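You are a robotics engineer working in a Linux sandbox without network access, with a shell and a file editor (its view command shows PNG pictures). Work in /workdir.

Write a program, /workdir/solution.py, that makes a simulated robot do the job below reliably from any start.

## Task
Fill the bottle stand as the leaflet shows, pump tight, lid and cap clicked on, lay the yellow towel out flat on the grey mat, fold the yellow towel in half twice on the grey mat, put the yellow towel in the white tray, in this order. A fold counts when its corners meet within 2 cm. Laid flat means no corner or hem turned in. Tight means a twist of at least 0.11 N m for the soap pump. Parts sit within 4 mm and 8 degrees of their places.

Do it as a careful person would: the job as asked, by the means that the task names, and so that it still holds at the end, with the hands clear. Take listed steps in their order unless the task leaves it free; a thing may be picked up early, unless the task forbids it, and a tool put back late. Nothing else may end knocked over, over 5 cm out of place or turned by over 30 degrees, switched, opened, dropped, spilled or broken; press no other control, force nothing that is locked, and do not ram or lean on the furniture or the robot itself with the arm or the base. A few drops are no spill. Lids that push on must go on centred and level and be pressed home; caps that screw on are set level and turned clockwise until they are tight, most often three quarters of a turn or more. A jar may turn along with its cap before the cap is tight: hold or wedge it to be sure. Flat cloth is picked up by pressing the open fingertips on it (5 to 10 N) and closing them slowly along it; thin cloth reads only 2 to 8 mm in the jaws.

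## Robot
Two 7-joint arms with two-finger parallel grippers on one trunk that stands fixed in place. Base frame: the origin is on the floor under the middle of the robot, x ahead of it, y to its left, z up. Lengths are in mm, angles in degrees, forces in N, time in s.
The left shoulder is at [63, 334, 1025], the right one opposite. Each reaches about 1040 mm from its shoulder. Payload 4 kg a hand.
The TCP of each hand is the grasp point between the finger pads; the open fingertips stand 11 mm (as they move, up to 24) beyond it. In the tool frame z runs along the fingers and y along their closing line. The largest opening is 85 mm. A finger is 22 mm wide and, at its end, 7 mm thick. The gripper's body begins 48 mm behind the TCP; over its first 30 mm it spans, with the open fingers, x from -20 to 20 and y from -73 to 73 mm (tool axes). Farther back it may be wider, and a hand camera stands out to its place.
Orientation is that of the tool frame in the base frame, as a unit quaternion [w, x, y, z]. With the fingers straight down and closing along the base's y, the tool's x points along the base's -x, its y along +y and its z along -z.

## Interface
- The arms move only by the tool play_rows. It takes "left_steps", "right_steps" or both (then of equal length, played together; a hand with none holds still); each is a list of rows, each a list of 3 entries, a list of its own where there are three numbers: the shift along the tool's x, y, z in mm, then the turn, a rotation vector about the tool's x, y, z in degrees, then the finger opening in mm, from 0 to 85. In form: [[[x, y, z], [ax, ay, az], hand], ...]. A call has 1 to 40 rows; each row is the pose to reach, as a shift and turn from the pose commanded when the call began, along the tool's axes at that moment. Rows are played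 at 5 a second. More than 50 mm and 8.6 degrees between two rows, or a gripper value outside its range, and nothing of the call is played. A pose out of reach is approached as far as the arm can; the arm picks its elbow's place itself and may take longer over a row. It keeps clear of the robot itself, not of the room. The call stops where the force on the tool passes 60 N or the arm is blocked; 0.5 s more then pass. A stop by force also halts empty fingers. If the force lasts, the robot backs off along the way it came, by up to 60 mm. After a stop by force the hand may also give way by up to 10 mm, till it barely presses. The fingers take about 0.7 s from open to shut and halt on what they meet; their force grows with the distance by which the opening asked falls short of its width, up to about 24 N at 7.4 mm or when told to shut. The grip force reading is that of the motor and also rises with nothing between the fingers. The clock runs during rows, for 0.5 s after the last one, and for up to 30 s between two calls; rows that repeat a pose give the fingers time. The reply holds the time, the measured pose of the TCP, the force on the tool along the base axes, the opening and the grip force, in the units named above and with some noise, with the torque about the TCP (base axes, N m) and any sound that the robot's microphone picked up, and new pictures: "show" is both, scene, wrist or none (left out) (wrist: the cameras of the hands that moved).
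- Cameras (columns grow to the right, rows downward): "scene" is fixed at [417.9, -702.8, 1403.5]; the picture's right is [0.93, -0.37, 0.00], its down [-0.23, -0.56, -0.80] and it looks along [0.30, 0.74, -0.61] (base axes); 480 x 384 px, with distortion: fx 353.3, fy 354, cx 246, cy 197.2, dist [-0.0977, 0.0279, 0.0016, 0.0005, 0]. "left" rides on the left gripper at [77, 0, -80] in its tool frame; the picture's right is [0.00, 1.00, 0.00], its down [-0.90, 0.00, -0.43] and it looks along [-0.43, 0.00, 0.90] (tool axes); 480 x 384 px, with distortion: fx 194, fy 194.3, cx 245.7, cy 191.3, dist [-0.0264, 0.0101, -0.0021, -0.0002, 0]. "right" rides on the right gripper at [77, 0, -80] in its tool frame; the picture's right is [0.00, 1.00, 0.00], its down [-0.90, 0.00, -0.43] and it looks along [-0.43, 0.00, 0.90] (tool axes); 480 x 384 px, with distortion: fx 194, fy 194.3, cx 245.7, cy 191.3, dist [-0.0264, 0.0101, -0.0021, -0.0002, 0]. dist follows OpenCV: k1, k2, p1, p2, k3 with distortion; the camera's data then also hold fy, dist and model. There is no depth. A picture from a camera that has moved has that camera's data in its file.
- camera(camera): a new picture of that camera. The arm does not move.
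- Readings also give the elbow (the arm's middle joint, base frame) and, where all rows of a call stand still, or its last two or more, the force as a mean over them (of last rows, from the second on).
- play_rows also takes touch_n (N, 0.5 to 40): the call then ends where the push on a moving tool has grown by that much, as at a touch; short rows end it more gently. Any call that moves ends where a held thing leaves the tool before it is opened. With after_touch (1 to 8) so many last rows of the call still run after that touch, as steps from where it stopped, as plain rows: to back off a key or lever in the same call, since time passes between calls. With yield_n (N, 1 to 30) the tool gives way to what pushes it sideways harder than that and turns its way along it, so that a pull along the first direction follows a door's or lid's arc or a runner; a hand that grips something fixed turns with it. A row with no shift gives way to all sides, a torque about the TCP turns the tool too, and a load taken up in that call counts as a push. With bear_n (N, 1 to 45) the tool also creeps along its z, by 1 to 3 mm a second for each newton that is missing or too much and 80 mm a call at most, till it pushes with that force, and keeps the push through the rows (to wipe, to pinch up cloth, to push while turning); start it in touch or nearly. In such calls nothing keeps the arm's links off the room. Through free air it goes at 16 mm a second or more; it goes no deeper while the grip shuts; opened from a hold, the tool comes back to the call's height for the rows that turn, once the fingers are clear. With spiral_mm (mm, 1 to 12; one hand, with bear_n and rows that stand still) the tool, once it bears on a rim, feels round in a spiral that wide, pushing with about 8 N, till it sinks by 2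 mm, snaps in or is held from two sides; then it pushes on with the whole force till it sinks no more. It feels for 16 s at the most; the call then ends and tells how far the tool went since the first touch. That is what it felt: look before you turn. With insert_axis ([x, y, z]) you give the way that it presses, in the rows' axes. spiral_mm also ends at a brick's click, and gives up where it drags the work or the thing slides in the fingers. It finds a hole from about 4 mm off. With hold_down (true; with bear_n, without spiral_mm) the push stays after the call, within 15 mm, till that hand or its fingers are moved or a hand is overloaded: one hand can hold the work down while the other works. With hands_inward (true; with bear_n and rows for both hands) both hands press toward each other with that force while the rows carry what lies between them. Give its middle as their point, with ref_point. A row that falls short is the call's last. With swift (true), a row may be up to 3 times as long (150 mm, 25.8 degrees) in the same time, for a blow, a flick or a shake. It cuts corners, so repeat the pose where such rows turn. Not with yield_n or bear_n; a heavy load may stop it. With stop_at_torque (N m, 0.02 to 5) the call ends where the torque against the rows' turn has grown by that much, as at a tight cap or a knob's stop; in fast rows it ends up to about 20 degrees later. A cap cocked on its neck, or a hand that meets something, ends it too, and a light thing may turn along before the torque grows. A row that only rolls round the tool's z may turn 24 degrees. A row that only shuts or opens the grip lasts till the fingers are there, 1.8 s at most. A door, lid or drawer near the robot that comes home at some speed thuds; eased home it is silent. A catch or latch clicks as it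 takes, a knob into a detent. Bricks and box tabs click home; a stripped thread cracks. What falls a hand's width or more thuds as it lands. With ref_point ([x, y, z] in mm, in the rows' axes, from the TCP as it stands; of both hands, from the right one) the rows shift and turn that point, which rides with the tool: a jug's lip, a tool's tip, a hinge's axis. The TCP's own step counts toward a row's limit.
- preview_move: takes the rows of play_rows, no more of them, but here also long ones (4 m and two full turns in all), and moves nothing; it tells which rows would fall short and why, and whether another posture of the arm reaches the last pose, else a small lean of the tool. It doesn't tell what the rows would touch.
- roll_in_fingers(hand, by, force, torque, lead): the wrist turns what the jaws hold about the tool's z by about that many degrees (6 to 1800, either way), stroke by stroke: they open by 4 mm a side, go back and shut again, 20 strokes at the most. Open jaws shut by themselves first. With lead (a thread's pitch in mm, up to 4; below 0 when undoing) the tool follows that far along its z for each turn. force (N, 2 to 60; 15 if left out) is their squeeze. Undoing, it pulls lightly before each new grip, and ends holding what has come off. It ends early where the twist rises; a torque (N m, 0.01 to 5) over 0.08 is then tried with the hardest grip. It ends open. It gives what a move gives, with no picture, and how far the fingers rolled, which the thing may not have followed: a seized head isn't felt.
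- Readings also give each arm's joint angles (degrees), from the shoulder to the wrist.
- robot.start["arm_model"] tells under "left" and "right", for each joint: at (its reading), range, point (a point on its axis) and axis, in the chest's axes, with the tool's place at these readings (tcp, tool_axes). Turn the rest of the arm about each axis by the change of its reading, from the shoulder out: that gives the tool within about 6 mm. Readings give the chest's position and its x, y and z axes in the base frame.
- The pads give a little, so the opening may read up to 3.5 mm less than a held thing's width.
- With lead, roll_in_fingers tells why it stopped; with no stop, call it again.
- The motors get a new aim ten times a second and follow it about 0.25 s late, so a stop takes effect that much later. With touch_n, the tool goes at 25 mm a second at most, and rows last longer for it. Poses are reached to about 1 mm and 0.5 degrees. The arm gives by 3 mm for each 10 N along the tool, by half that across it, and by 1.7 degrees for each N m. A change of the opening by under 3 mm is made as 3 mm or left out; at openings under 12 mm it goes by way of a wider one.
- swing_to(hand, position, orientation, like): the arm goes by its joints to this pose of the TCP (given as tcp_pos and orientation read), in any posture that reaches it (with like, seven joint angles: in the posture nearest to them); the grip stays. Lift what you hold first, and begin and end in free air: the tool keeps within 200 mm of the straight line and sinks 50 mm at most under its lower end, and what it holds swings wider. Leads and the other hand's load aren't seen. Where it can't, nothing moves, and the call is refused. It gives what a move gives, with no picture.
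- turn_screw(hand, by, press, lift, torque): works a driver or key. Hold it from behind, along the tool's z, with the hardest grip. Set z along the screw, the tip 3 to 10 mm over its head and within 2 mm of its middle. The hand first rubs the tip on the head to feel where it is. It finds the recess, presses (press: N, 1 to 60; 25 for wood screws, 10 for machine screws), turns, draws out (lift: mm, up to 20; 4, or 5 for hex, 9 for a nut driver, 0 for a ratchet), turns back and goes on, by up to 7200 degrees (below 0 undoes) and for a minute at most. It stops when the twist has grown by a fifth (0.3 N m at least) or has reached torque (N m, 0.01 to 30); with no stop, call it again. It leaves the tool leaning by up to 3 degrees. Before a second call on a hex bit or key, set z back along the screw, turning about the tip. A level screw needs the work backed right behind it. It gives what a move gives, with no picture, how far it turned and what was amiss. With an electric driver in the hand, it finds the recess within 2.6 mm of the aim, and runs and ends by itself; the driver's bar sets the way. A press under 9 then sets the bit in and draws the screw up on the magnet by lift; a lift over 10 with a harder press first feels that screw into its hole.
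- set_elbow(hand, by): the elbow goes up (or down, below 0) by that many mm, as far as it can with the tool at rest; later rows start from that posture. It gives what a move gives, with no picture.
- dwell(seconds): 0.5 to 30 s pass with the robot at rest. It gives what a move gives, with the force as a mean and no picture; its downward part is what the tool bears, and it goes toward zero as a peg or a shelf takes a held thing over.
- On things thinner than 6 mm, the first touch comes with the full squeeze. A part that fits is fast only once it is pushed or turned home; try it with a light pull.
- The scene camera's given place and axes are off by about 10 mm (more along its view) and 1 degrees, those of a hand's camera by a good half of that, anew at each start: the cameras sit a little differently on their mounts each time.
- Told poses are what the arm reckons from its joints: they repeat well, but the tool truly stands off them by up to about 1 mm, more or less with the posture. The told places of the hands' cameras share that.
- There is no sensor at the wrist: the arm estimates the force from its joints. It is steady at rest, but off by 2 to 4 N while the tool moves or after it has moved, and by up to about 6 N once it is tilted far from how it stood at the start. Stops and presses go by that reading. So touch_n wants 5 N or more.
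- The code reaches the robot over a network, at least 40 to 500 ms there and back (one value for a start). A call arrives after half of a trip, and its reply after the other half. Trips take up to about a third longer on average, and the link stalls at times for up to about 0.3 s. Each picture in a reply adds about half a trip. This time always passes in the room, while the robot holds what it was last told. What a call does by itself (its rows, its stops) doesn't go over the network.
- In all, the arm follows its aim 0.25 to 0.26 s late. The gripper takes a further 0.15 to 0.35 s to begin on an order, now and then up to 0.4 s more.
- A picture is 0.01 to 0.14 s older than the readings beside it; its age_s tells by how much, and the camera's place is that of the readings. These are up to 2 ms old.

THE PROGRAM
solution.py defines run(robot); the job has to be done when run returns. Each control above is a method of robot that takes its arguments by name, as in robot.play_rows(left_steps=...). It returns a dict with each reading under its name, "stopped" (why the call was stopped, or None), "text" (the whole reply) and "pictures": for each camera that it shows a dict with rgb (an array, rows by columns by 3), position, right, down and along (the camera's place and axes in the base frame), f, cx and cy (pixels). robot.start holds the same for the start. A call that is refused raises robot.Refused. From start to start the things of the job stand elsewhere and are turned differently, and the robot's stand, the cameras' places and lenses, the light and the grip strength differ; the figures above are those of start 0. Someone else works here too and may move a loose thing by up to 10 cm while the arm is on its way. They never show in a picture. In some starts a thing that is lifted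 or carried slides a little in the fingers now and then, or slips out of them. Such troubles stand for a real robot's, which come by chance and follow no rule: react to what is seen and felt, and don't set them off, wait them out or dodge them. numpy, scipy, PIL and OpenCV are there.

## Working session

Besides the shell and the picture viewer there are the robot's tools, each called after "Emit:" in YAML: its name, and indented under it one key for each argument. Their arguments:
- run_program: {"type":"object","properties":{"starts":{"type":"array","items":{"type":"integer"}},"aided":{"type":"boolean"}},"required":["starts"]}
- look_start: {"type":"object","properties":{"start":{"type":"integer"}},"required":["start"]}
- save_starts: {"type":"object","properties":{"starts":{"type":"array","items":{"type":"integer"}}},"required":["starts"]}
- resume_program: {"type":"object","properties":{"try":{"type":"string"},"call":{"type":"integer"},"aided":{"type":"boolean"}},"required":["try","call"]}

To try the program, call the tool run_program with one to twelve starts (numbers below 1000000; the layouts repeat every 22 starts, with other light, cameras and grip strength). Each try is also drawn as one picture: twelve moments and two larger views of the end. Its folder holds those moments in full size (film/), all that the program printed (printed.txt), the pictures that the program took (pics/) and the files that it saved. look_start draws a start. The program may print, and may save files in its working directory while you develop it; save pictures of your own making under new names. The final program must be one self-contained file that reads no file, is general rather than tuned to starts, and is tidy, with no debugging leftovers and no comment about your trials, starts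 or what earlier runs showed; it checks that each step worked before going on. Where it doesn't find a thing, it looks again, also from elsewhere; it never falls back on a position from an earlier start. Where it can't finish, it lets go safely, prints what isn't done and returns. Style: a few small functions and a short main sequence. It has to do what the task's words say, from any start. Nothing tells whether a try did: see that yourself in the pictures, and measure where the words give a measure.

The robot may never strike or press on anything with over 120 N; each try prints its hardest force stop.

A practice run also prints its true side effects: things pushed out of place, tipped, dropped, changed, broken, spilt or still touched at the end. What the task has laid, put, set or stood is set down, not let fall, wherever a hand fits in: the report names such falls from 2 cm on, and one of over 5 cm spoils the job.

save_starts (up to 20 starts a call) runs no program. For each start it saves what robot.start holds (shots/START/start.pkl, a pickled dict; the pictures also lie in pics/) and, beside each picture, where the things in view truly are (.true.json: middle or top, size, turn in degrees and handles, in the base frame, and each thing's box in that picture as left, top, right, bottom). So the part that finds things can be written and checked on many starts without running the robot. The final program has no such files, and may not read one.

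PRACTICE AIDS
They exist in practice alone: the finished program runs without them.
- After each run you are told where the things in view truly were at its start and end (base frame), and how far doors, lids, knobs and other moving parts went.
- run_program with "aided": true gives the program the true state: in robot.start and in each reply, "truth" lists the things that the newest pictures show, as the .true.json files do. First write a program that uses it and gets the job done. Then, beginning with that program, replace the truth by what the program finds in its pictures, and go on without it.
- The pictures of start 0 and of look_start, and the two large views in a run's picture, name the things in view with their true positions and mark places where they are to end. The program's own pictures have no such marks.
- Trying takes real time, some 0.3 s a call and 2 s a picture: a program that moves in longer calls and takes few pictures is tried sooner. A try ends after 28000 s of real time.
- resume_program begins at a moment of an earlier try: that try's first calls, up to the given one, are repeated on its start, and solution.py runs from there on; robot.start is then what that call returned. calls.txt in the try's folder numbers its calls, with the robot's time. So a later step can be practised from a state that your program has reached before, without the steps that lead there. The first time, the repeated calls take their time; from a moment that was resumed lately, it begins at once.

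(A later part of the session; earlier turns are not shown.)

View /workdir/viz/a.png

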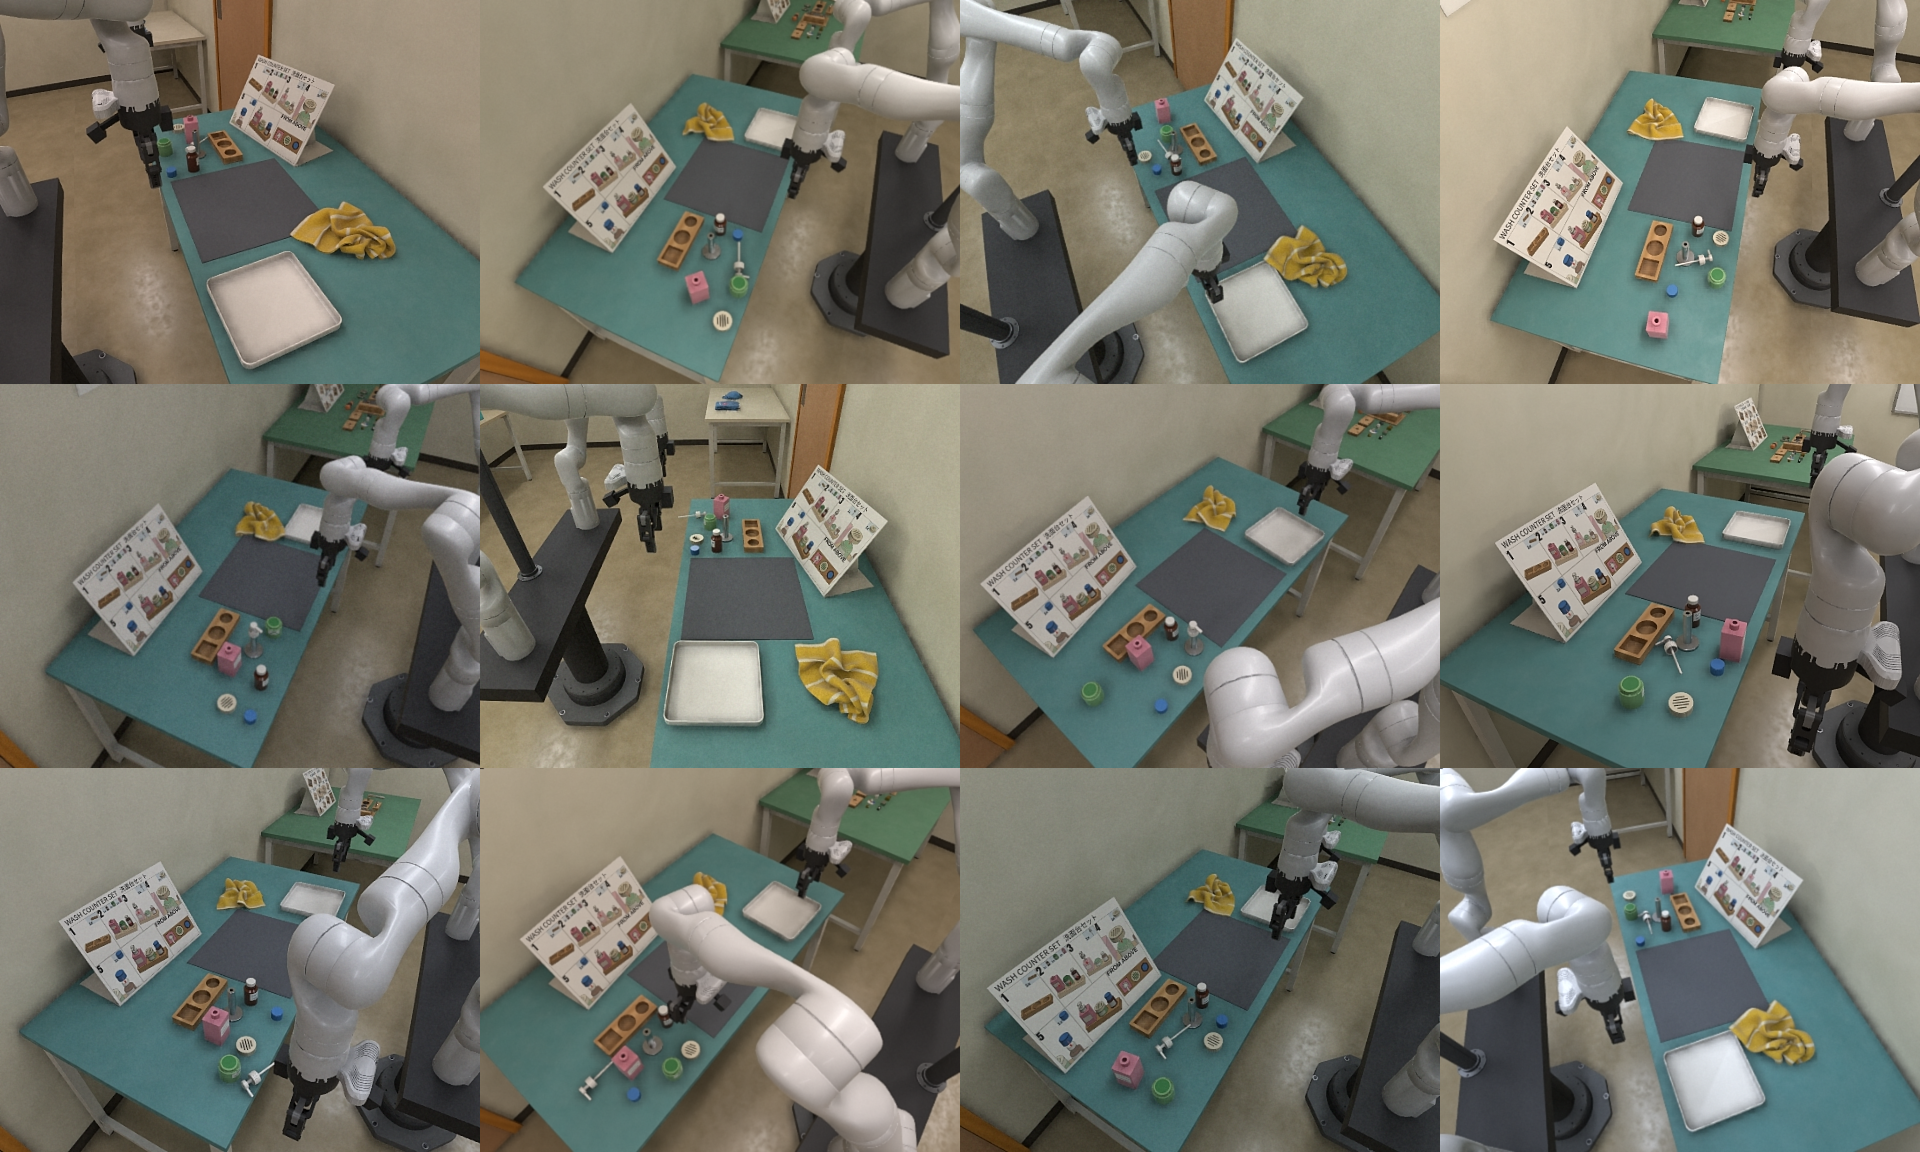

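View /workdir/viz/b.png

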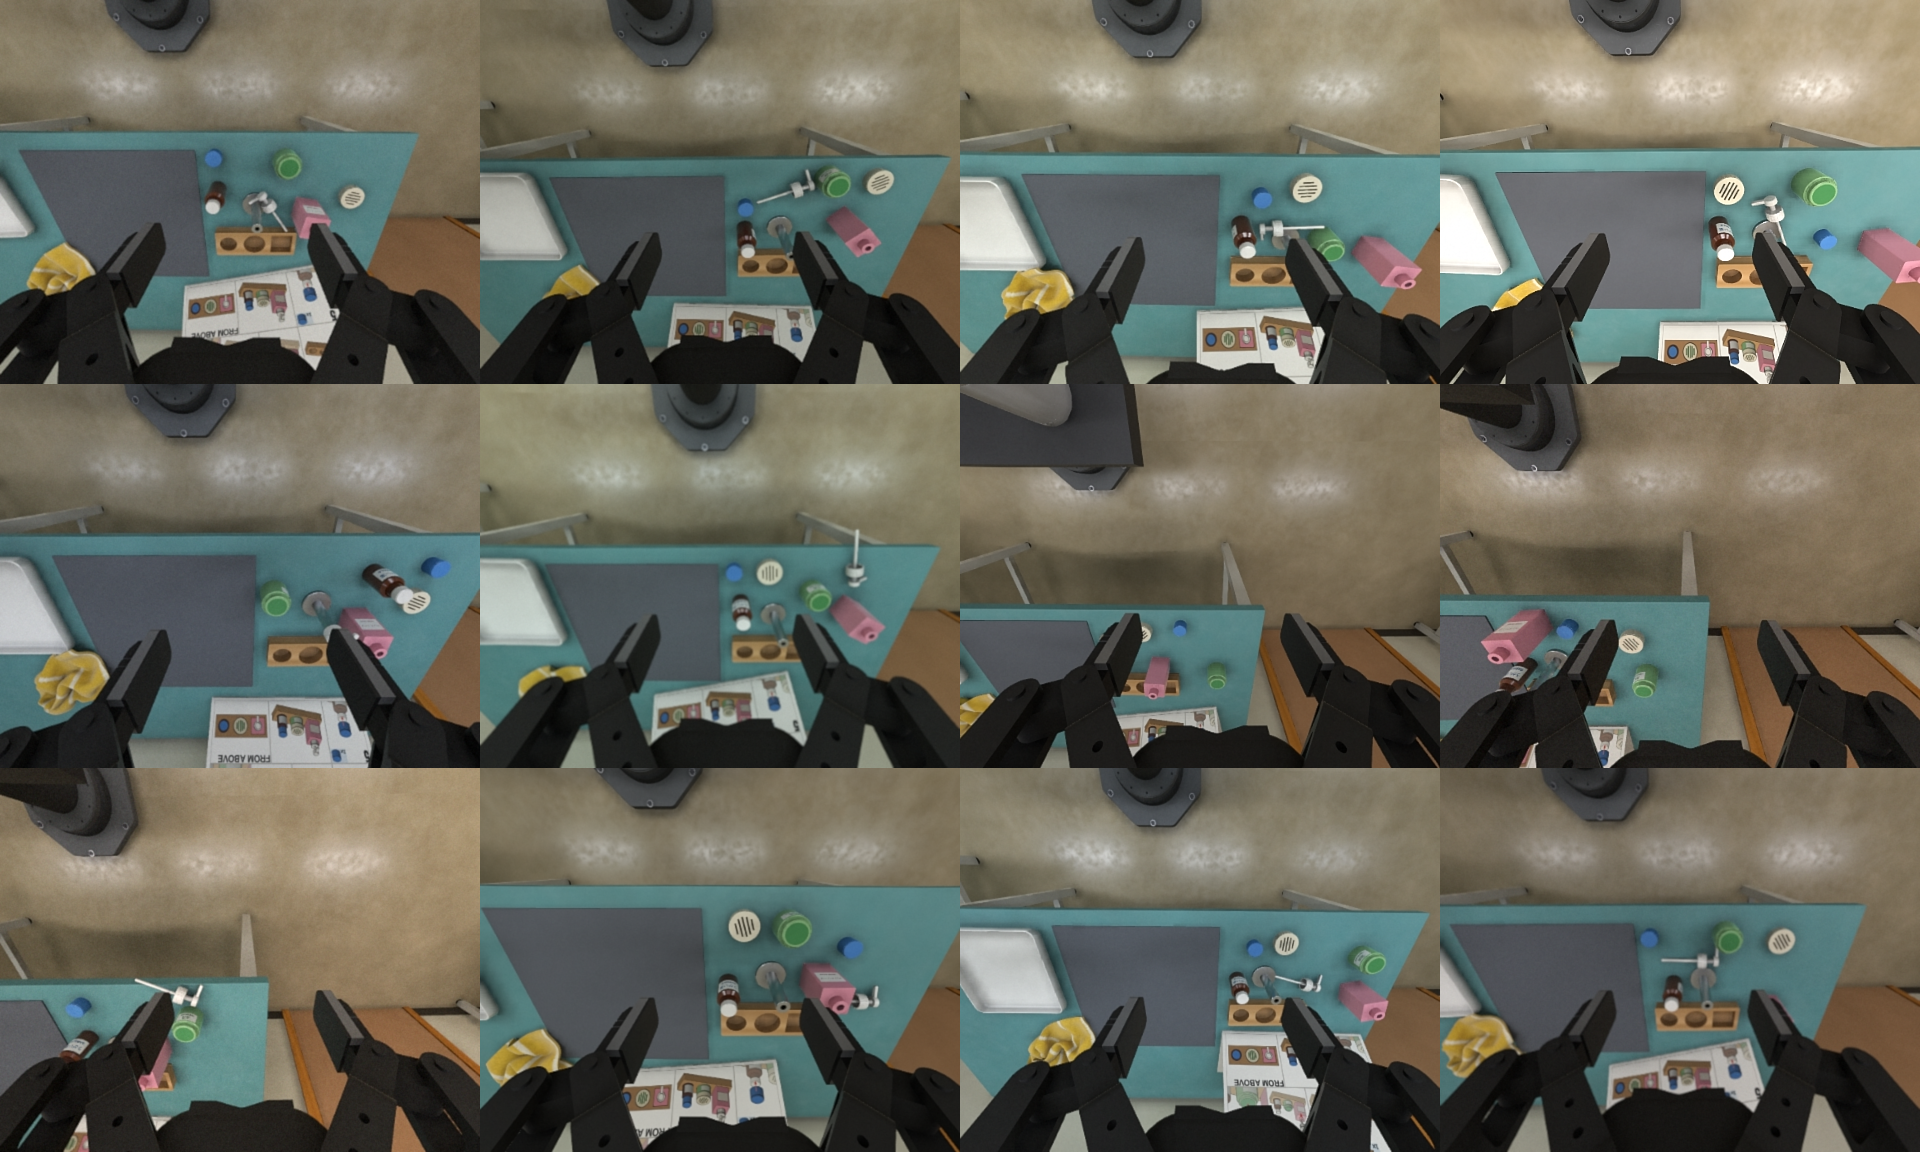

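```bash
cd /workdir; python3 - <<'E'
import cv2,numpy as np,json
ims=[cv2.imread(f'/workdir/shots/{i}/pics/000_scene.png') for i in range(12,24)]
cv2.imwrite('/workdir/viz/a.png',np.vstack([np.hstack(ims[r*4:r*4+4]) for r in range(3)]))
for i in range(22):
    t={}
    for c in ['scene','left','right']:
        for th in json.load(open(f'shots/{i}/pics/000_{c}.true.json'))['things']:
            t[th['name']+('_top' if 'top' in th else '')]=th
    p=t['soap pump']; w=t['yellow towel']
    print(i,p['centre'],p['yaw'],p['tilt'],p['foot_top_z'],'|',w['own_corners'],w['top_z'],w['lies_open'])
E
```

```text
0 [675.0, 447.0, 763.0] -154.0 90 [748.0, 779.0] | [[898.0, -189.0, 743.0], [948.0, -261.0, 743.0], [961.0, -50.0, 743.0], [773.0, -96.0, 748.0]] 795.0 0.39
1 [553.0, 405.0, 752.0] -159.0 90 [729.0, 775.0] | [[901.0, -207.0, 743.0], [941.0, -290.0, 744.0], [1000.0, -63.0, 743.0], [777.0, -116.0, 744.0]] 796.0 0.36
2 [638.0, 427.0, 759.0] -29.0 100 [729.0, 790.0] | [[849.0, -217.0, 743.0], [896.0, -289.0, 743.0], [902.0, -82.0, 748.0], [740.0, -127.0, 774.0]] 798.0 0.35
3 [632.0, 415.0, 752.0] -64.0 90 [729.0, 775.0] | [[906.0, -217.0, 743.0], [943.0, -298.0, 744.0], [1008.0, -88.0, 743.0], [791.0, -118.0, 744.0]] 802.0 0.4
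4 [624.0, 412.0, 811.0] -113.0 0 [750.0, 872.0] | [[849.0, -217.0, 743.0], [896.0, -289.0, 743.0], [902.0, -82.0, 748.0], [736.0, -127.0, 771.0]] 798.0 0.35
5 [508.0, 372.0, 752.0] 103.0 90 [729.0, 775.0] | [[912.0, -443.0, 743.0], [939.0, -536.0, 743.0], [1068.0, -354.0, 744.0], [847.0, -320.0, 744.0]] 802.0 0.39
6 [582.0, 332.0, 811.0] -96.0 0 [750.0, 872.0] | [[906.0, -226.0, 743.0], [973.0, -305.0, 743.0], [1001.0, -77.0, 743.0], [830.0, -128.0, 743.0]] 801.0 0.33
7 [665.0, 468.0, 752.0] 41.0 90 [729.0, 775.0] | [[910.0, -195.0, 743.0], [945.0, -278.0, 743.0], [1005.0, -63.0, 744.0], [793.0, -103.0, 746.0]] 795.0 0.36
8 [487.0, 556.0, 752.0] 155.0 90 [729.0, 775.0] | [[909.0, -218.0, 743.0], [985.0, -288.0, 743.0], [978.0, -51.0, 744.0], [808.0, -168.0, 743.0]] 794.0 0.35
9 [702.0, 574.0, 752.0] 179.0 90 [729.0, 775.0] | [[890.0, -199.0, 743.0], [958.0, -278.0, 743.0], [970.0, -43.0, 744.0], [800.0, -101.0, 747.0]] 793.0 0.37
10 [653.0, 480.0, 752.0] 164.0 90 [729.0, 775.0] | [[884.0, -223.0, 743.0], [926.0, -299.0, 743.0], [996.0, -85.0, 745.0], [785.0, -95.0, 749.0]] 801.0 0.37
11 [595.0, 395.0, 752.0] -174.0 88 [730.0, 775.0] | [[849.0, -217.0, 743.0], [897.0, -289.0, 743.0], [902.0, -82.0, 748.0], [737.0, -127.0, 773.0]] 798.0 0.35
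12 [656.0, 474.0, 764.0] 114.0 100 [730.0, 798.0] | [[849.0, -217.0, 743.0], [896.0, -289.0, 743.0], [902.0, -82.0, 748.0], [737.0, -127.0, 773.0]] 798.0 0.35
13 [633.0, 380.0, 752.0] 160.0 90 [729.0, 775.0] | [[895.0, -190.0, 743.0], [928.0, -275.0, 745.0], [980.0, -52.0, 745.0], [783.0, -84.0, 747.0]] 806.0 0.37
14 [641.0, 454.0, 752.0] -179.0 90 [729.0, 775.0] | [[894.0, -226.0, 743.0], [979.0, -285.0, 743.0], [978.0, -50.0, 745.0], [804.0, -179.0, 743.0]] 800.0 0.34
15 [518.0, 513.0, 752.0] 130.0 90 [729.0, 775.0] | [[872.0, -180.0, 743.0], [920.0, -248.0, 743.0], [1024.0, -45.0, 746.0], [814.0, -82.0, 747.0]] 798.0 0.36
16 [649.0, 333.0, 759.0] 47.0 97 [736.0, 782.0] | [[878.0, -246.0, 743.0], [927.0, -320.0, 744.0], [959.0, -92.0, 745.0], [749.0, -146.0, 744.0]] 801.0 0.36
17 [640.0, 455.0, 752.0] -109.0 90 [729.0, 775.0] | [[880.0, -228.0, 743.0], [949.0, -308.0, 743.0], [981.0, -76.0, 745.0], [789.0, -167.0, 743.0]] 798.0 0.35
18 [662.0, -124.0, 752.0] -132.0 90 [729.0, 775.0] | [[424.0, -835.0, 743.0], [402.0, -918.0, 743.0], [593.0, -803.0, 743.0], [414.0, -684.0, 749.0]] 795.0 0.41
19 [605.0, 427.0, 752.0] -4.0 90 [729.0, 775.0] | [[919.0, -194.0, 743.0], [947.0, -278.0, 744.0], [1008.0, -65.0, 743.0], [793.0, -105.0, 745.0]] 801.0 0.4
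20 [642.0, 421.0, 752.0] -58.0 90 [729.0, 775.0] | [[890.0, -198.0, 743.0], [932.0, -279.0, 744.0], [967.0, -53.0, 743.0], [771.0, -90.0, 749.0]] 795.0 0.37
21 [739.0, -181.0, 752.0] 41.0 90 [729.0, 775.0] | [[386.0, -865.0, 743.0], [368.0, -952.0, 743.0], [582.0, -913.0, 745.0], [446.0, -743.0, 743.0]] 804.0 0.36
```

View /workdir/viz/a.png

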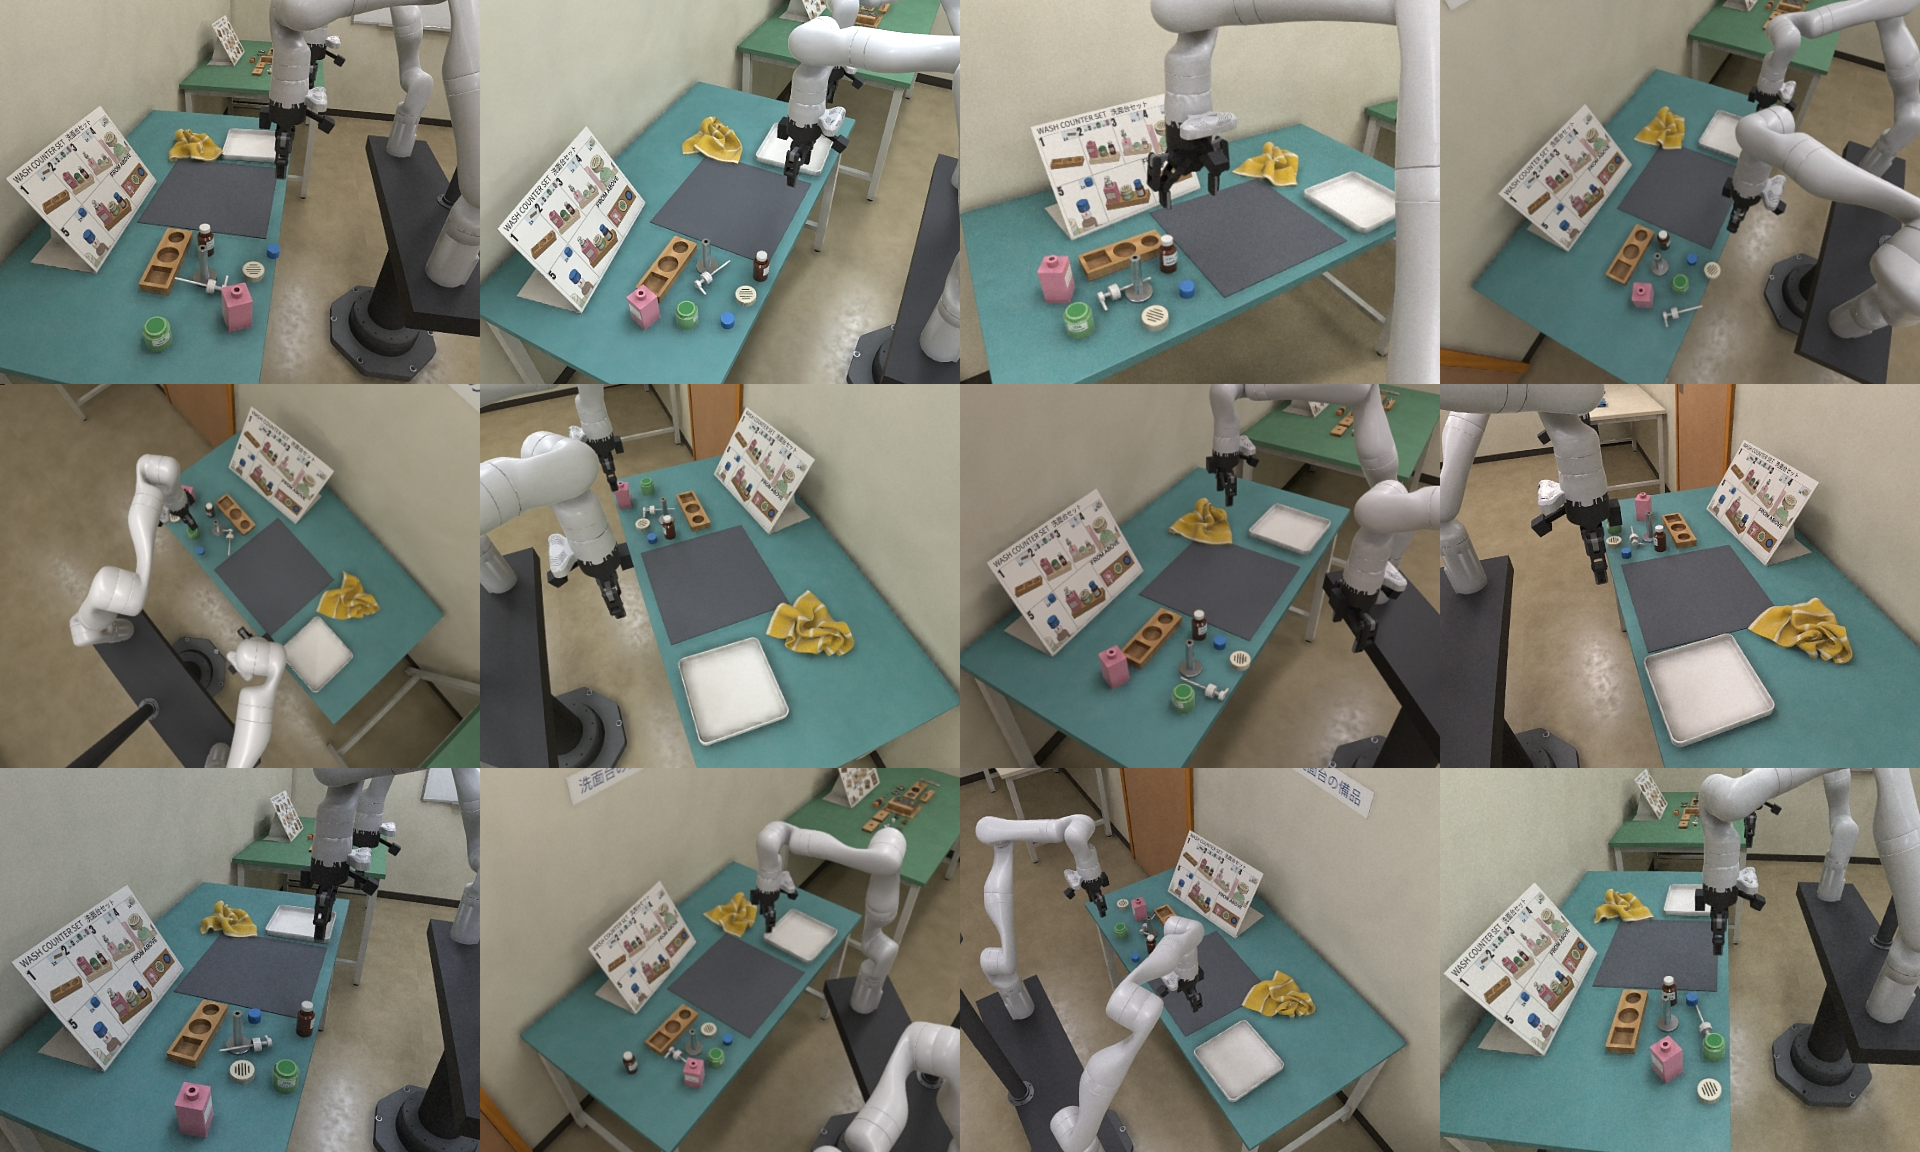

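Emit:
look_start:
  start: 18

```text
time_s: 0.0
left_tcp_pos: [376.0, -7.2, 985.2]
left_orientation: [-0.001, -0.001, 1.0, -0.001]
left_ft_force: [0.0, 0.0, 0.0]
left_torque: [0.0, 0.0, 0.0]
left_width: 85.2
left_grip_force: 0.1
left_joint angles: [30.6, 26.0, -24.3, 87.0, 11.0, 69.4, 123.4]
left_elbow: [220.1, 242.9, 1403.7]
right_tcp_pos: [479.7, -580.5, 1010.8]
right_orientation: [0.001, 0.003, 1.0, 0.001]
right_ft_force: [0.0, 0.0, 0.0]
right_torque: [0.0, 0.0, 0.0]
right_width: 85.2
right_grip_force: 0.1
right_joint angles: [-9.6, 28.1, 34.7, 80.0, -16.1, 76.7, -135.5]
right_elbow: [258.0, -370.0, 1393.9]
chest position: [-0.1, 0.1, 1024.8]
chest axes: [[1.0, 0.0002, 0.0], [-0.0002, 1.0, 0.0], [0.0, 0.0, 1.0]]
pictures: runs/003_start18/pics/000_scene.png, runs/003_start18/pics/000_right.png, runs/003_start18/pics/000_left.png
```

```bash
cd /workdir; mkdir -p dev; cat > dev/base0.py <<'E'
import numpy as np, cv2, time, os, pickle
from scipy.spatial.transform import Rotation as Rot

def quat2R(q): return Rot.from_quat([q[1],q[2],q[3],q[0]]).as_matrix()
def R2quat(R):
    q=Rot.from_matrix(R).as_quat(); return [float(q[3]),float(q[0]),float(q[1]),float(q[2])]
def rot(axis,deg):
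    a=np.asarray(axis,float); return Rot.from_rotvec(a/np.linalg.norm(a)*np.radians(deg)).as_matrix()
DOWN=np.diag([-1.,1.,-1.])
def down(yaw=0,pitch=0): return rot([0,0,1],yaw)@rot([0,1,0],-pitch)@DOWN

class Arms:
    def __init__(s,robot):
        s.r=robot; s.last=robot.start; s.cmd={}; s.grip={}
        for h in('left','right'):
            s.cmd[h]=s.meas(h); s.grip[h]=min(85.,s.last[h+'_width'])
    def meas(s,h): return np.array(s.last[h+'_tcp_pos'],float),quat2R(s.last[h+'_orientation'])
    def rows(s,h,p,R,g,n):
        p0,R0=s.cmd[h]; d=R0.T@(np.array(p,float)-p0); rv=np.degrees(Rot.from_matrix(R0.T@R).as_rotvec())
        return [[(d*k/n).tolist(),(rv*k/n).tolist(),float(g)] for k in range(1,n+1)]
    def move(s,h,p=None,R=None,g=None,step=40,turn=8,**kw):
        p0,R0=s.cmd[h]
        p=p0 if p is None else np.array(p,float); R=R0 if R is None else R; g=s.grip[h] if g is None else g
        ang=np.degrees(Rot.from_matrix(R0.T@R).magnitude())
        n=int(max(1,np.ceil(np.linalg.norm(p-p0)/step),np.ceil(ang/turn)))
        s.last=s.r.play_rows(**{h+'_steps':s.rows(h,p,R,g,n)},**kw)
        s.grip[h]=g
        s.cmd[h]=(p,R) if not s.last['stopped'] else s.meas(h)
        pm,Rm=s.meas(h)
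        print(h,'to',np.round(p,1),'err',np.round(pm-p,1),round(np.degrees(Rot.from_matrix(Rm.T@R).magnitude()),2),s.last['stopped'],s.last[h+'_ft_force'],s.last[h+'_joint angles'],flush=True)
        return s.last
E
cat dev/base0.py > solution.py; cat >> solution.py <<'E'

def run(robot):
    print(os.getcwd(), os.listdir('.'), os.path.exists('/workdir/dev'))
    A=Arms(robot)
    A.move('left',[620,400,1080],down(0,45))
    r=robot.camera(camera='left'); print(r['text'])
    A.move('left',[780,400,1130],down(0,65))
    robot.camera(camera='left')
    A.move('left',[850,300,1130],down(0,70))
    robot.camera(camera='left')
    A.move('left',[850,500,1130],down(0,70))
    robot.camera(camera='left')
    A.move('left',[820,500,1030],down(0,70))
    robot.camera(camera='left')
    A.move('left',[820,300,1030],down(0,70))
    robot.camera(camera='left')
    A.move('left',[700,430,1000],down(0,25.6))
    r=robot.camera(camera='left')
    r=A.move('left',[740,430,930],down(0,10),show='both')
    print(r['text'])
    print(robot.preview_move(left_steps=[[[0,0,-500],[0,0,0],85]])['text'])
E
```

```text
(no output)
```

Emit:
run_program:
  starts: [1]

```text
start 1: the program ran to its end; ended at 19 s after 16 calls; force stops 0; side effects: none; picture: runs/004_start1/film.png
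truly, at the start (base frame, mm): soap bottle middle [636.0, 553.0, 791.0], turned 134.0 degrees; freshener jar middle [530.0, 497.0, 767.0], turned -52.0 degrees; gargle bottle middle [659.0, 327.0, 784.0], turned 175.0 degrees; soap pump middle [553.0, 405.0, 752.0], turned -159.0 degrees; vented lid middle [537.0, 605.0, 749.0], turned 24.0 degrees; dosing cap middle [596.0, 326.0, 752.0], turned 9.0 degrees; yellow towel middle [925.0, -183.0, 759.0], its own corners [[901.0, -207.0, 743.0], [941.0, -290.0, 744.0], [1000.0, -63.0, 743.0], [777.0, -116.0, 744.0]], 36% lying open; grey mat top [715.0, 90.0, 744.0], turned -90.0 degrees; white tray top [626.0, -247.0, 744.0], turned -90.0 degrees; pump holder middle [655.0, 410.0, 791.0], turned -90.0 degrees; white tray middle [626.0, -247.0, 752.0], turned -90.0 degrees; bottle stand middle [760.0, 413.0, 753.0], turned -90.0 degrees
truly, at the end (base frame, mm): soap bottle middle [636.0, 553.0, 791.0], turned 134.0 degrees; freshener jar middle [530.0, 497.0, 767.0], turned -52.0 degrees; gargle bottle middle [659.0, 327.0, 784.0], turned 175.0 degrees; soap pump middle [553.0, 405.0, 752.0], turned -159.0 degrees; vented lid middle [537.0, 605.0, 749.0], turned 24.0 degrees; dosing cap middle [596.0, 326.0, 752.0], turned 9.0 degrees; yellow towel middle [925.0, -183.0, 759.0], its own corners [[901.0, -207.0, 743.0], [941.0, -290.0, 744.0], [1000.0, -63.0, 743.0], [777.0, -116.0, 744.0]], 36% lying open; grey mat top [715.0, 90.0, 744.0], turned -90.0 degrees; white tray top [626.0, -247.0, 744.0], turned -90.0 degrees; pump holder middle [655.0, 410.0, 791.0], turned -90.0 degrees; bottle stand middle [760.0, 413.0, 753.0], turned -90.0 degrees; leaflet middle [1040.0, 326.0, 873.0], turned -92.0 degrees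; white tray middle [626.0, -247.0, 752.0], turned -90.0 degrees
/workdir/runs/004_start1 ['.link', 'solution.py', 'printed.txt', 'pics'] True
left to [ 620.  400. 1080.] err [0.  0.6 0.6] 0.08 None [-0.1, -1.9, 0.2] [-64.8, 23.3, -71.5, 105.7, 47.3, 26.3, 148.3]
taken
left to [ 780.  400. 1130.] err [-0.5 -0.4 -0.3] 0.16 None [0.1, -1.5, 0.5] [-13.9, 23.9, -6.7, 94.7, 63.9, -6.6, 122.0]
left to [ 850.  300. 1130.] err [0.2 0.4 1. ] 0.23 None [-1.1, -2.2, -0.1] [17.8, 32.7, 23.2, 86.3, 39.1, -9.5, 130.4]
left to [ 850.  500. 1130.] err [ 0.5 -1.2  0.2] 0.23 None [0.2, -1.9, 0.5] [-22.6, 35.5, -6.6, 79.4, 79.8, -14.8, 110.4]
left to [ 820.  500. 1030.] err [ 0.1 -0.4  0.4] 0.23 None [-1.1, -1.3, -0.2] [-12.6, 39.6, 11.7, 93.3, 46.4, -32.3, 138.7]
left to [ 820.  300. 1030.] err [-0.7  0.8 -0.2] 0.2 None [-0.7, -2.0, 0.8] [20.4, 38.3, 26.1, 100.0, 13.1, -26.6, 153.5]
left to [ 700.  430. 1000.] err [ 0.  -0.1  0.2] 0.13 None [1.4, -0.7, 0.8] [-34.7, 37.9, -42.6, 77.0, 30.3, 49.3, 169.2]
left to [740. 430. 930.] err [ 0.2 -0.2 -0.6] 0.17 None [-0.7, -1.9, -1.2] [-22.1, 55.4, -37.7, 48.6, 31.3, 73.7, 174.4]
time_s: 18.8
left_tcp_pos: [740.2, 429.8, 929.4]
left_orientation: [0.086, 0.0, 0.996, -0.001]
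left_ft_force: [-0.7, -1.9, -1.2]
left_torque: [0.28, 0.0, 0.16]
left_width: 85.2
left_grip_force: 0.1
left_joint angles: [-22.1, 55.4, -37.7, 48.6, 31.3, 73.7, 174.4]
left_elbow: [376.0, 466.0, 1266.8]
right_tcp_pos: [453.7, -73.7, 1028.8]
right_orientation: [0.001, 0.0, 1.0, 0.0]
right_ft_force: [-1.5, 1.4, -1.3]
right_torque: [-0.22, -0.32, 0.01]
right_width: 85.2
right_grip_force: 0.1
right_joint angles: [21.2, 24.2, -18.0, 80.2, 7.5, 76.7, 140.5]
right_elbow: [221.0, -274.1, 1409.1]
left joints allow a turn about the tool's z of: [0.0, -360.0]
chest position: [0.0, 0.0, 1024.8]
chest axes: [[1.0, 0.0, 0.0], [0.0, 1.0, 0.0], [0.0, 0.0, 1.0]]
left hand would fall short: row 1 (row 1: joint 7 at its end (1 is at the shoulder); short by 299.0 mm and 0.0 degrees; no clear posture reaches the last pose from here)
```

```bash
cd /workdir; ls runs/004_start1 runs/004_start1/pics; cat runs/004_start1/calls.txt; cat > tools/mont.py <<'E'
import sys,cv2,numpy as np
# usage: mont.py out cols scale [r] files...
out,cols,sc=sys.argv[1],int(sys.argv[2]),float(sys.argv[3]); fs=sys.argv[4:]
flip=False
if fs[0]=='r': flip=True; fs=fs[1:]
ims=[]
for f in fs:
    im=cv2.imread(f)
    if flip and 'scene' not in f: im=im[::-1,::-1].copy()
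    im=cv2.resize(im,None,fx=sc,fy=sc,interpolation=cv2.INTER_CUBIC if sc>1 else cv2.INTER_AREA)
    cv2.putText(im,f.split('/')[-1][:-4],(3,12),0,0.45,(0,255,255),1)
    ims.append(im)
H=max(i.shape[0] for i in ims); W=max(i.shape[1] for i in ims)
ims=[cv2.copyMakeBorder(i,0,H-i.shape[0],0,W-i.shape[1],0) for i in ims]
while len(ims)%cols: ims.append(np.zeros_like(ims[0]))
cv2.imwrite(out,np.vstack([np.hstack(ims[r:r+cols]) for r in range(0,len(ims),cols)]))
E
python3 tools/mont.py viz/a.png 3 1.3 r $(ls runs/004_start1/pics/*.png | grep -v 000_)
```

```text
runs/004_start1:
calls.txt
film
film.png
pics
printed.txt
solution.py

runs/004_start1/pics:
000_left.json
000_left.png
000_right.json
000_right.png
000_scene.json
000_scene.png
002_left.json
002_left.png
004_left.json
004_left.png
007_left.json
007_left.png
009_left.json
009_left.png
012_left.json
012_left.png
014_left.json
014_left.png
017_left.json
017_left.png
018_left.json
018_left.png
018_scene.json
018_scene.png
1 2.0 s play_rows
2 2.2 s camera
3 4.3 s play_rows
4 4.4 s camera
5 6.0 s play_rows
6 6.2 s camera
7 8.7 s play_rows
8 8.8 s camera
9 11.1 s play_rows
10 11.3 s camera
11 13.8 s play_rows
12 14.0 s camera
13 17.2 s play_rows
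14 17.4 s camera
15 18.8 s play_rows
16 19.2 s preview_move
```

View /workdir/viz/a.png

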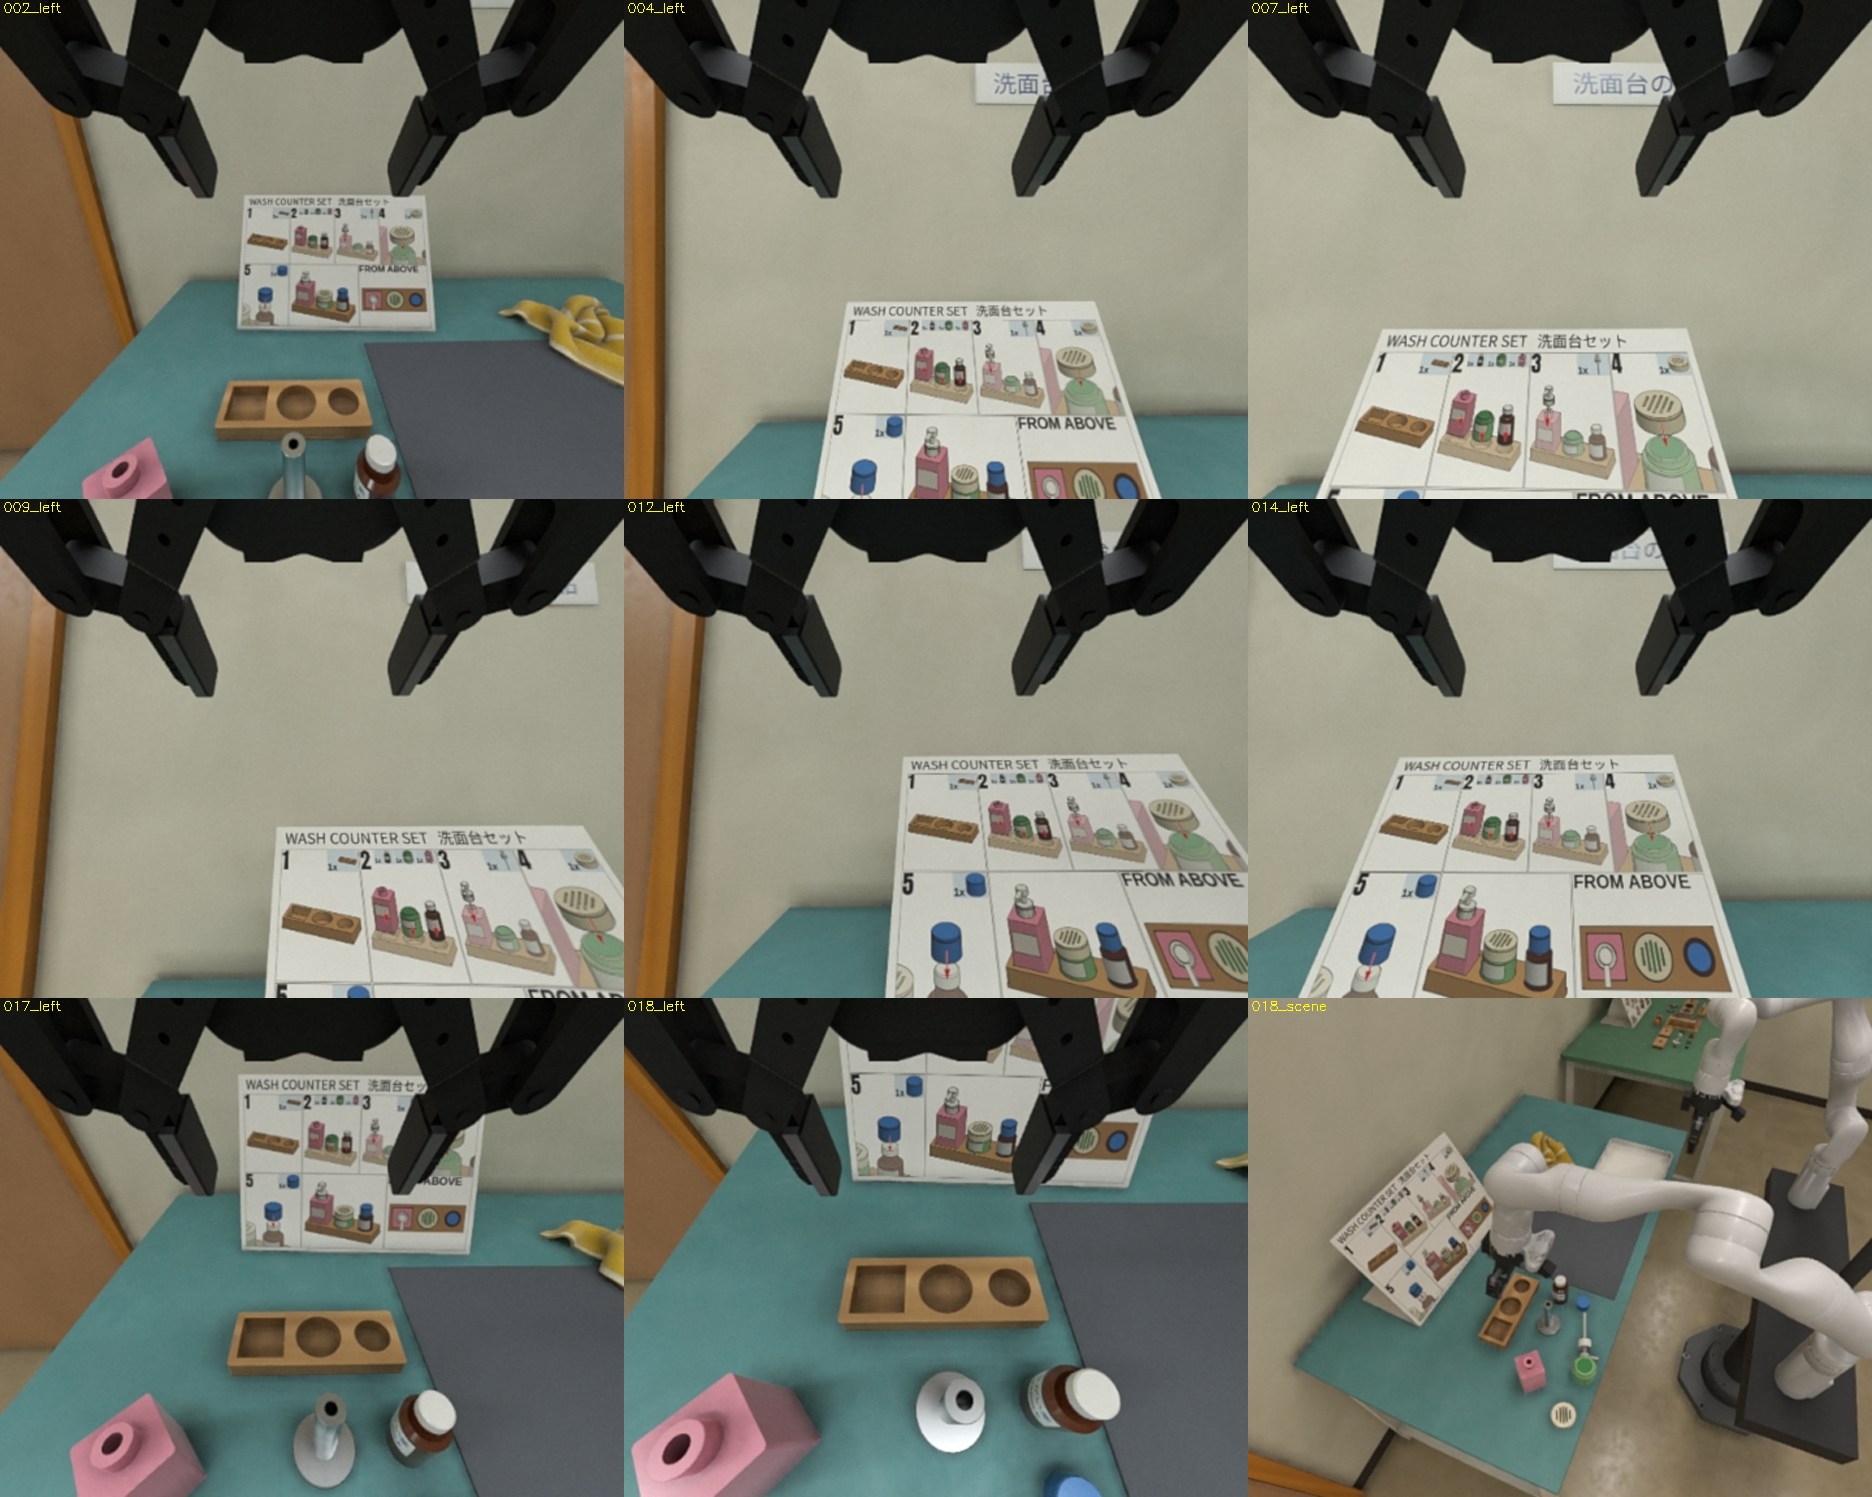

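```bash
cd /workdir; python3 - <<'E'
import cv2,numpy as np
a=cv2.imread('runs/004_start1/pics/014_left.png')[::-1,::-1][190:,50:400]
b=cv2.imread('runs/004_start1/pics/007_left.png')[::-1,::-1][245:,50:400]
cv2.imwrite('viz/a.png',cv2.resize(np.vstack([b,a]),None,fx=4,fy=4,interpolation=cv2.INTER_LANCZOS4))
E
```

```text
(no output)
```

View /workdir/viz/a.png

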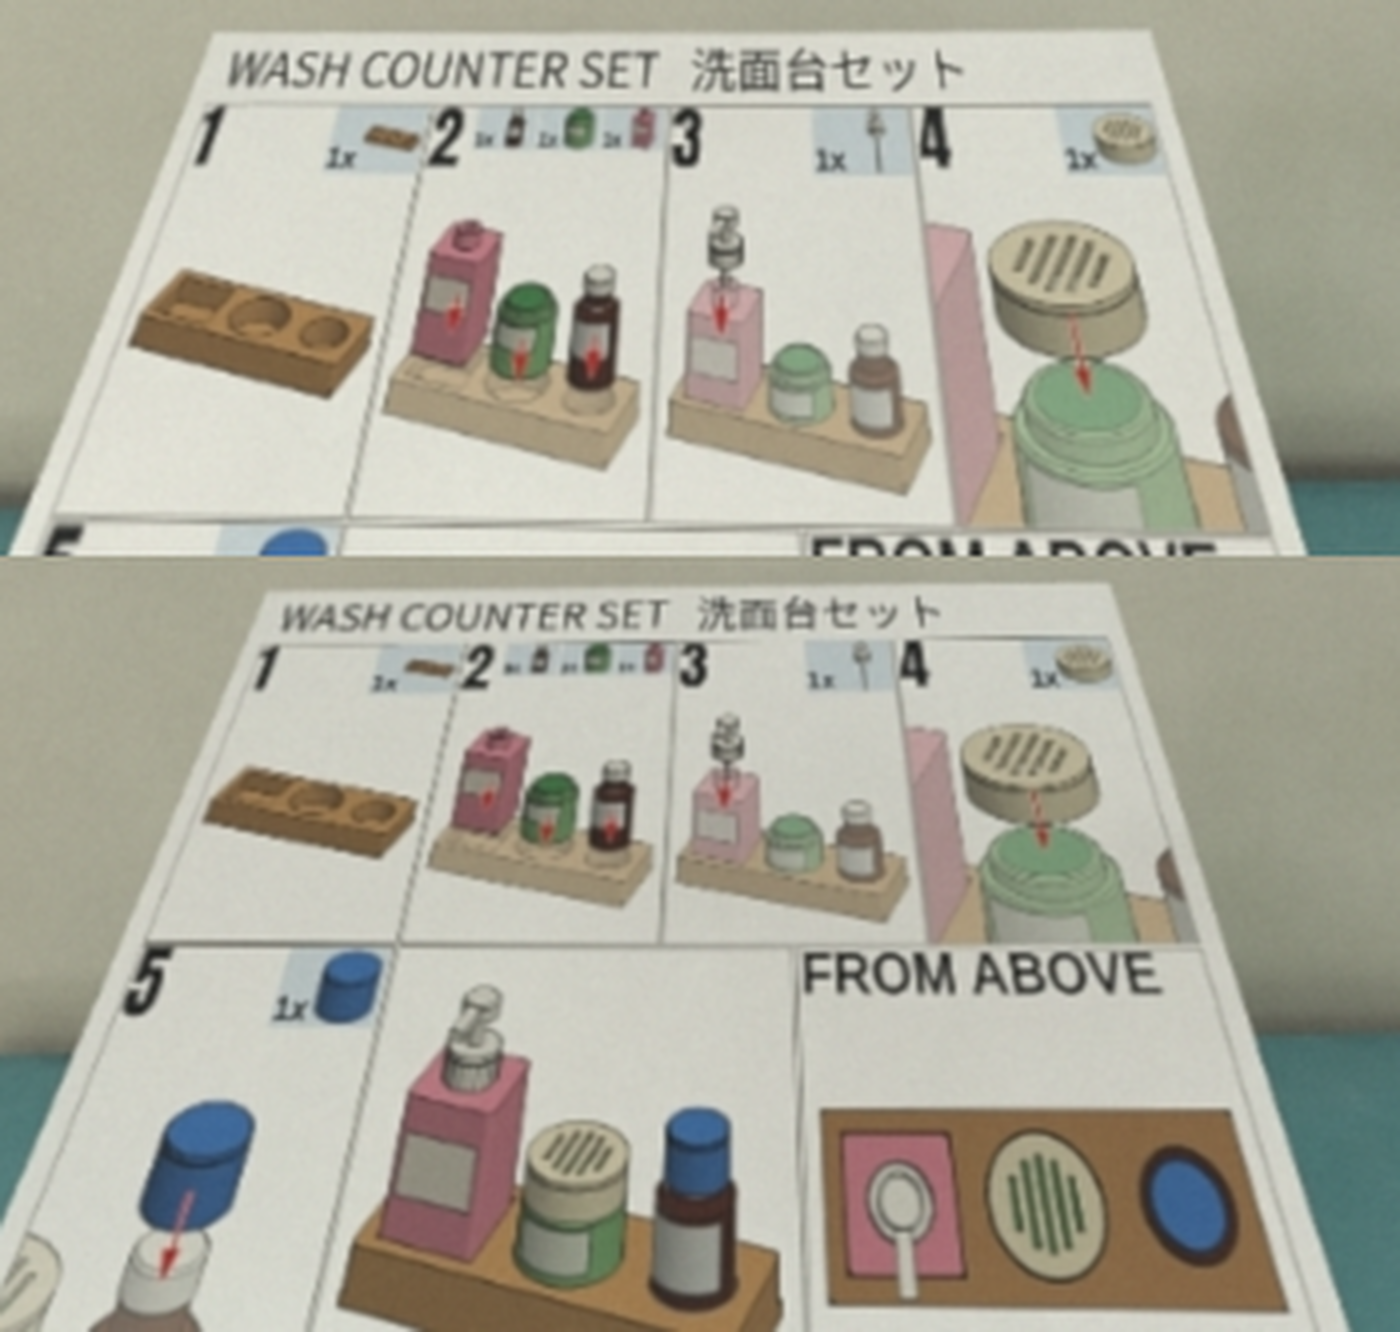

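```bash
cd /workdir; cat dev/base0.py > solution.py; cat >> solution.py <<'E'

def run(robot):
    t0=time.time()
    A=Arms(robot)
    def swing(h,p,R,**kw):
        A.last=robot.swing_to(hand=h,position=[float(x) for x in p],orientation=R2quat(R),**kw); A.cmd[h]=(np.array(p,float),R)
        print('swing',h,A.last[h+'_tcp_pos'],A.last[h+'_joint angles'],A.last['time_s'],time.time()-t0)
    swing('left',[550,200,1000],down(180,0))
    # right camera looks along +y at the left gripper
    z=np.array([0,np.cos(np.radians(15)),-np.sin(np.radians(15))]); y=np.array([1.,0,0]); x=np.cross(y,z)
    R=np.c_[x,y,z]; print(R)
    swing('right',[550,-20,930],R)
    for yaw in (180,135,90,225,270):
        A.move('left',None,down(yaw,0))
        robot.camera(camera='right')
    for g in (60,40,20,0):
        A.move('left',g=g)
        robot.camera(camera='right'); robot.camera(camera='left')
    A.move('left',None,down(180,0))
    robot.camera(camera='right')
    print(time.time()-t0)
    r=robot.dwell(seconds=10); print(r['time_s'],time.time()-t0)
    robot.camera(camera='right');print(time.time()-t0)
    robot.camera(camera='scene');print(time.time()-t0)
    r=robot.preview_move(left_steps=[[[0,0,-100],[0,0,0],85]]);print(r,time.time()-t0)
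E
```

```text
(no output)
```

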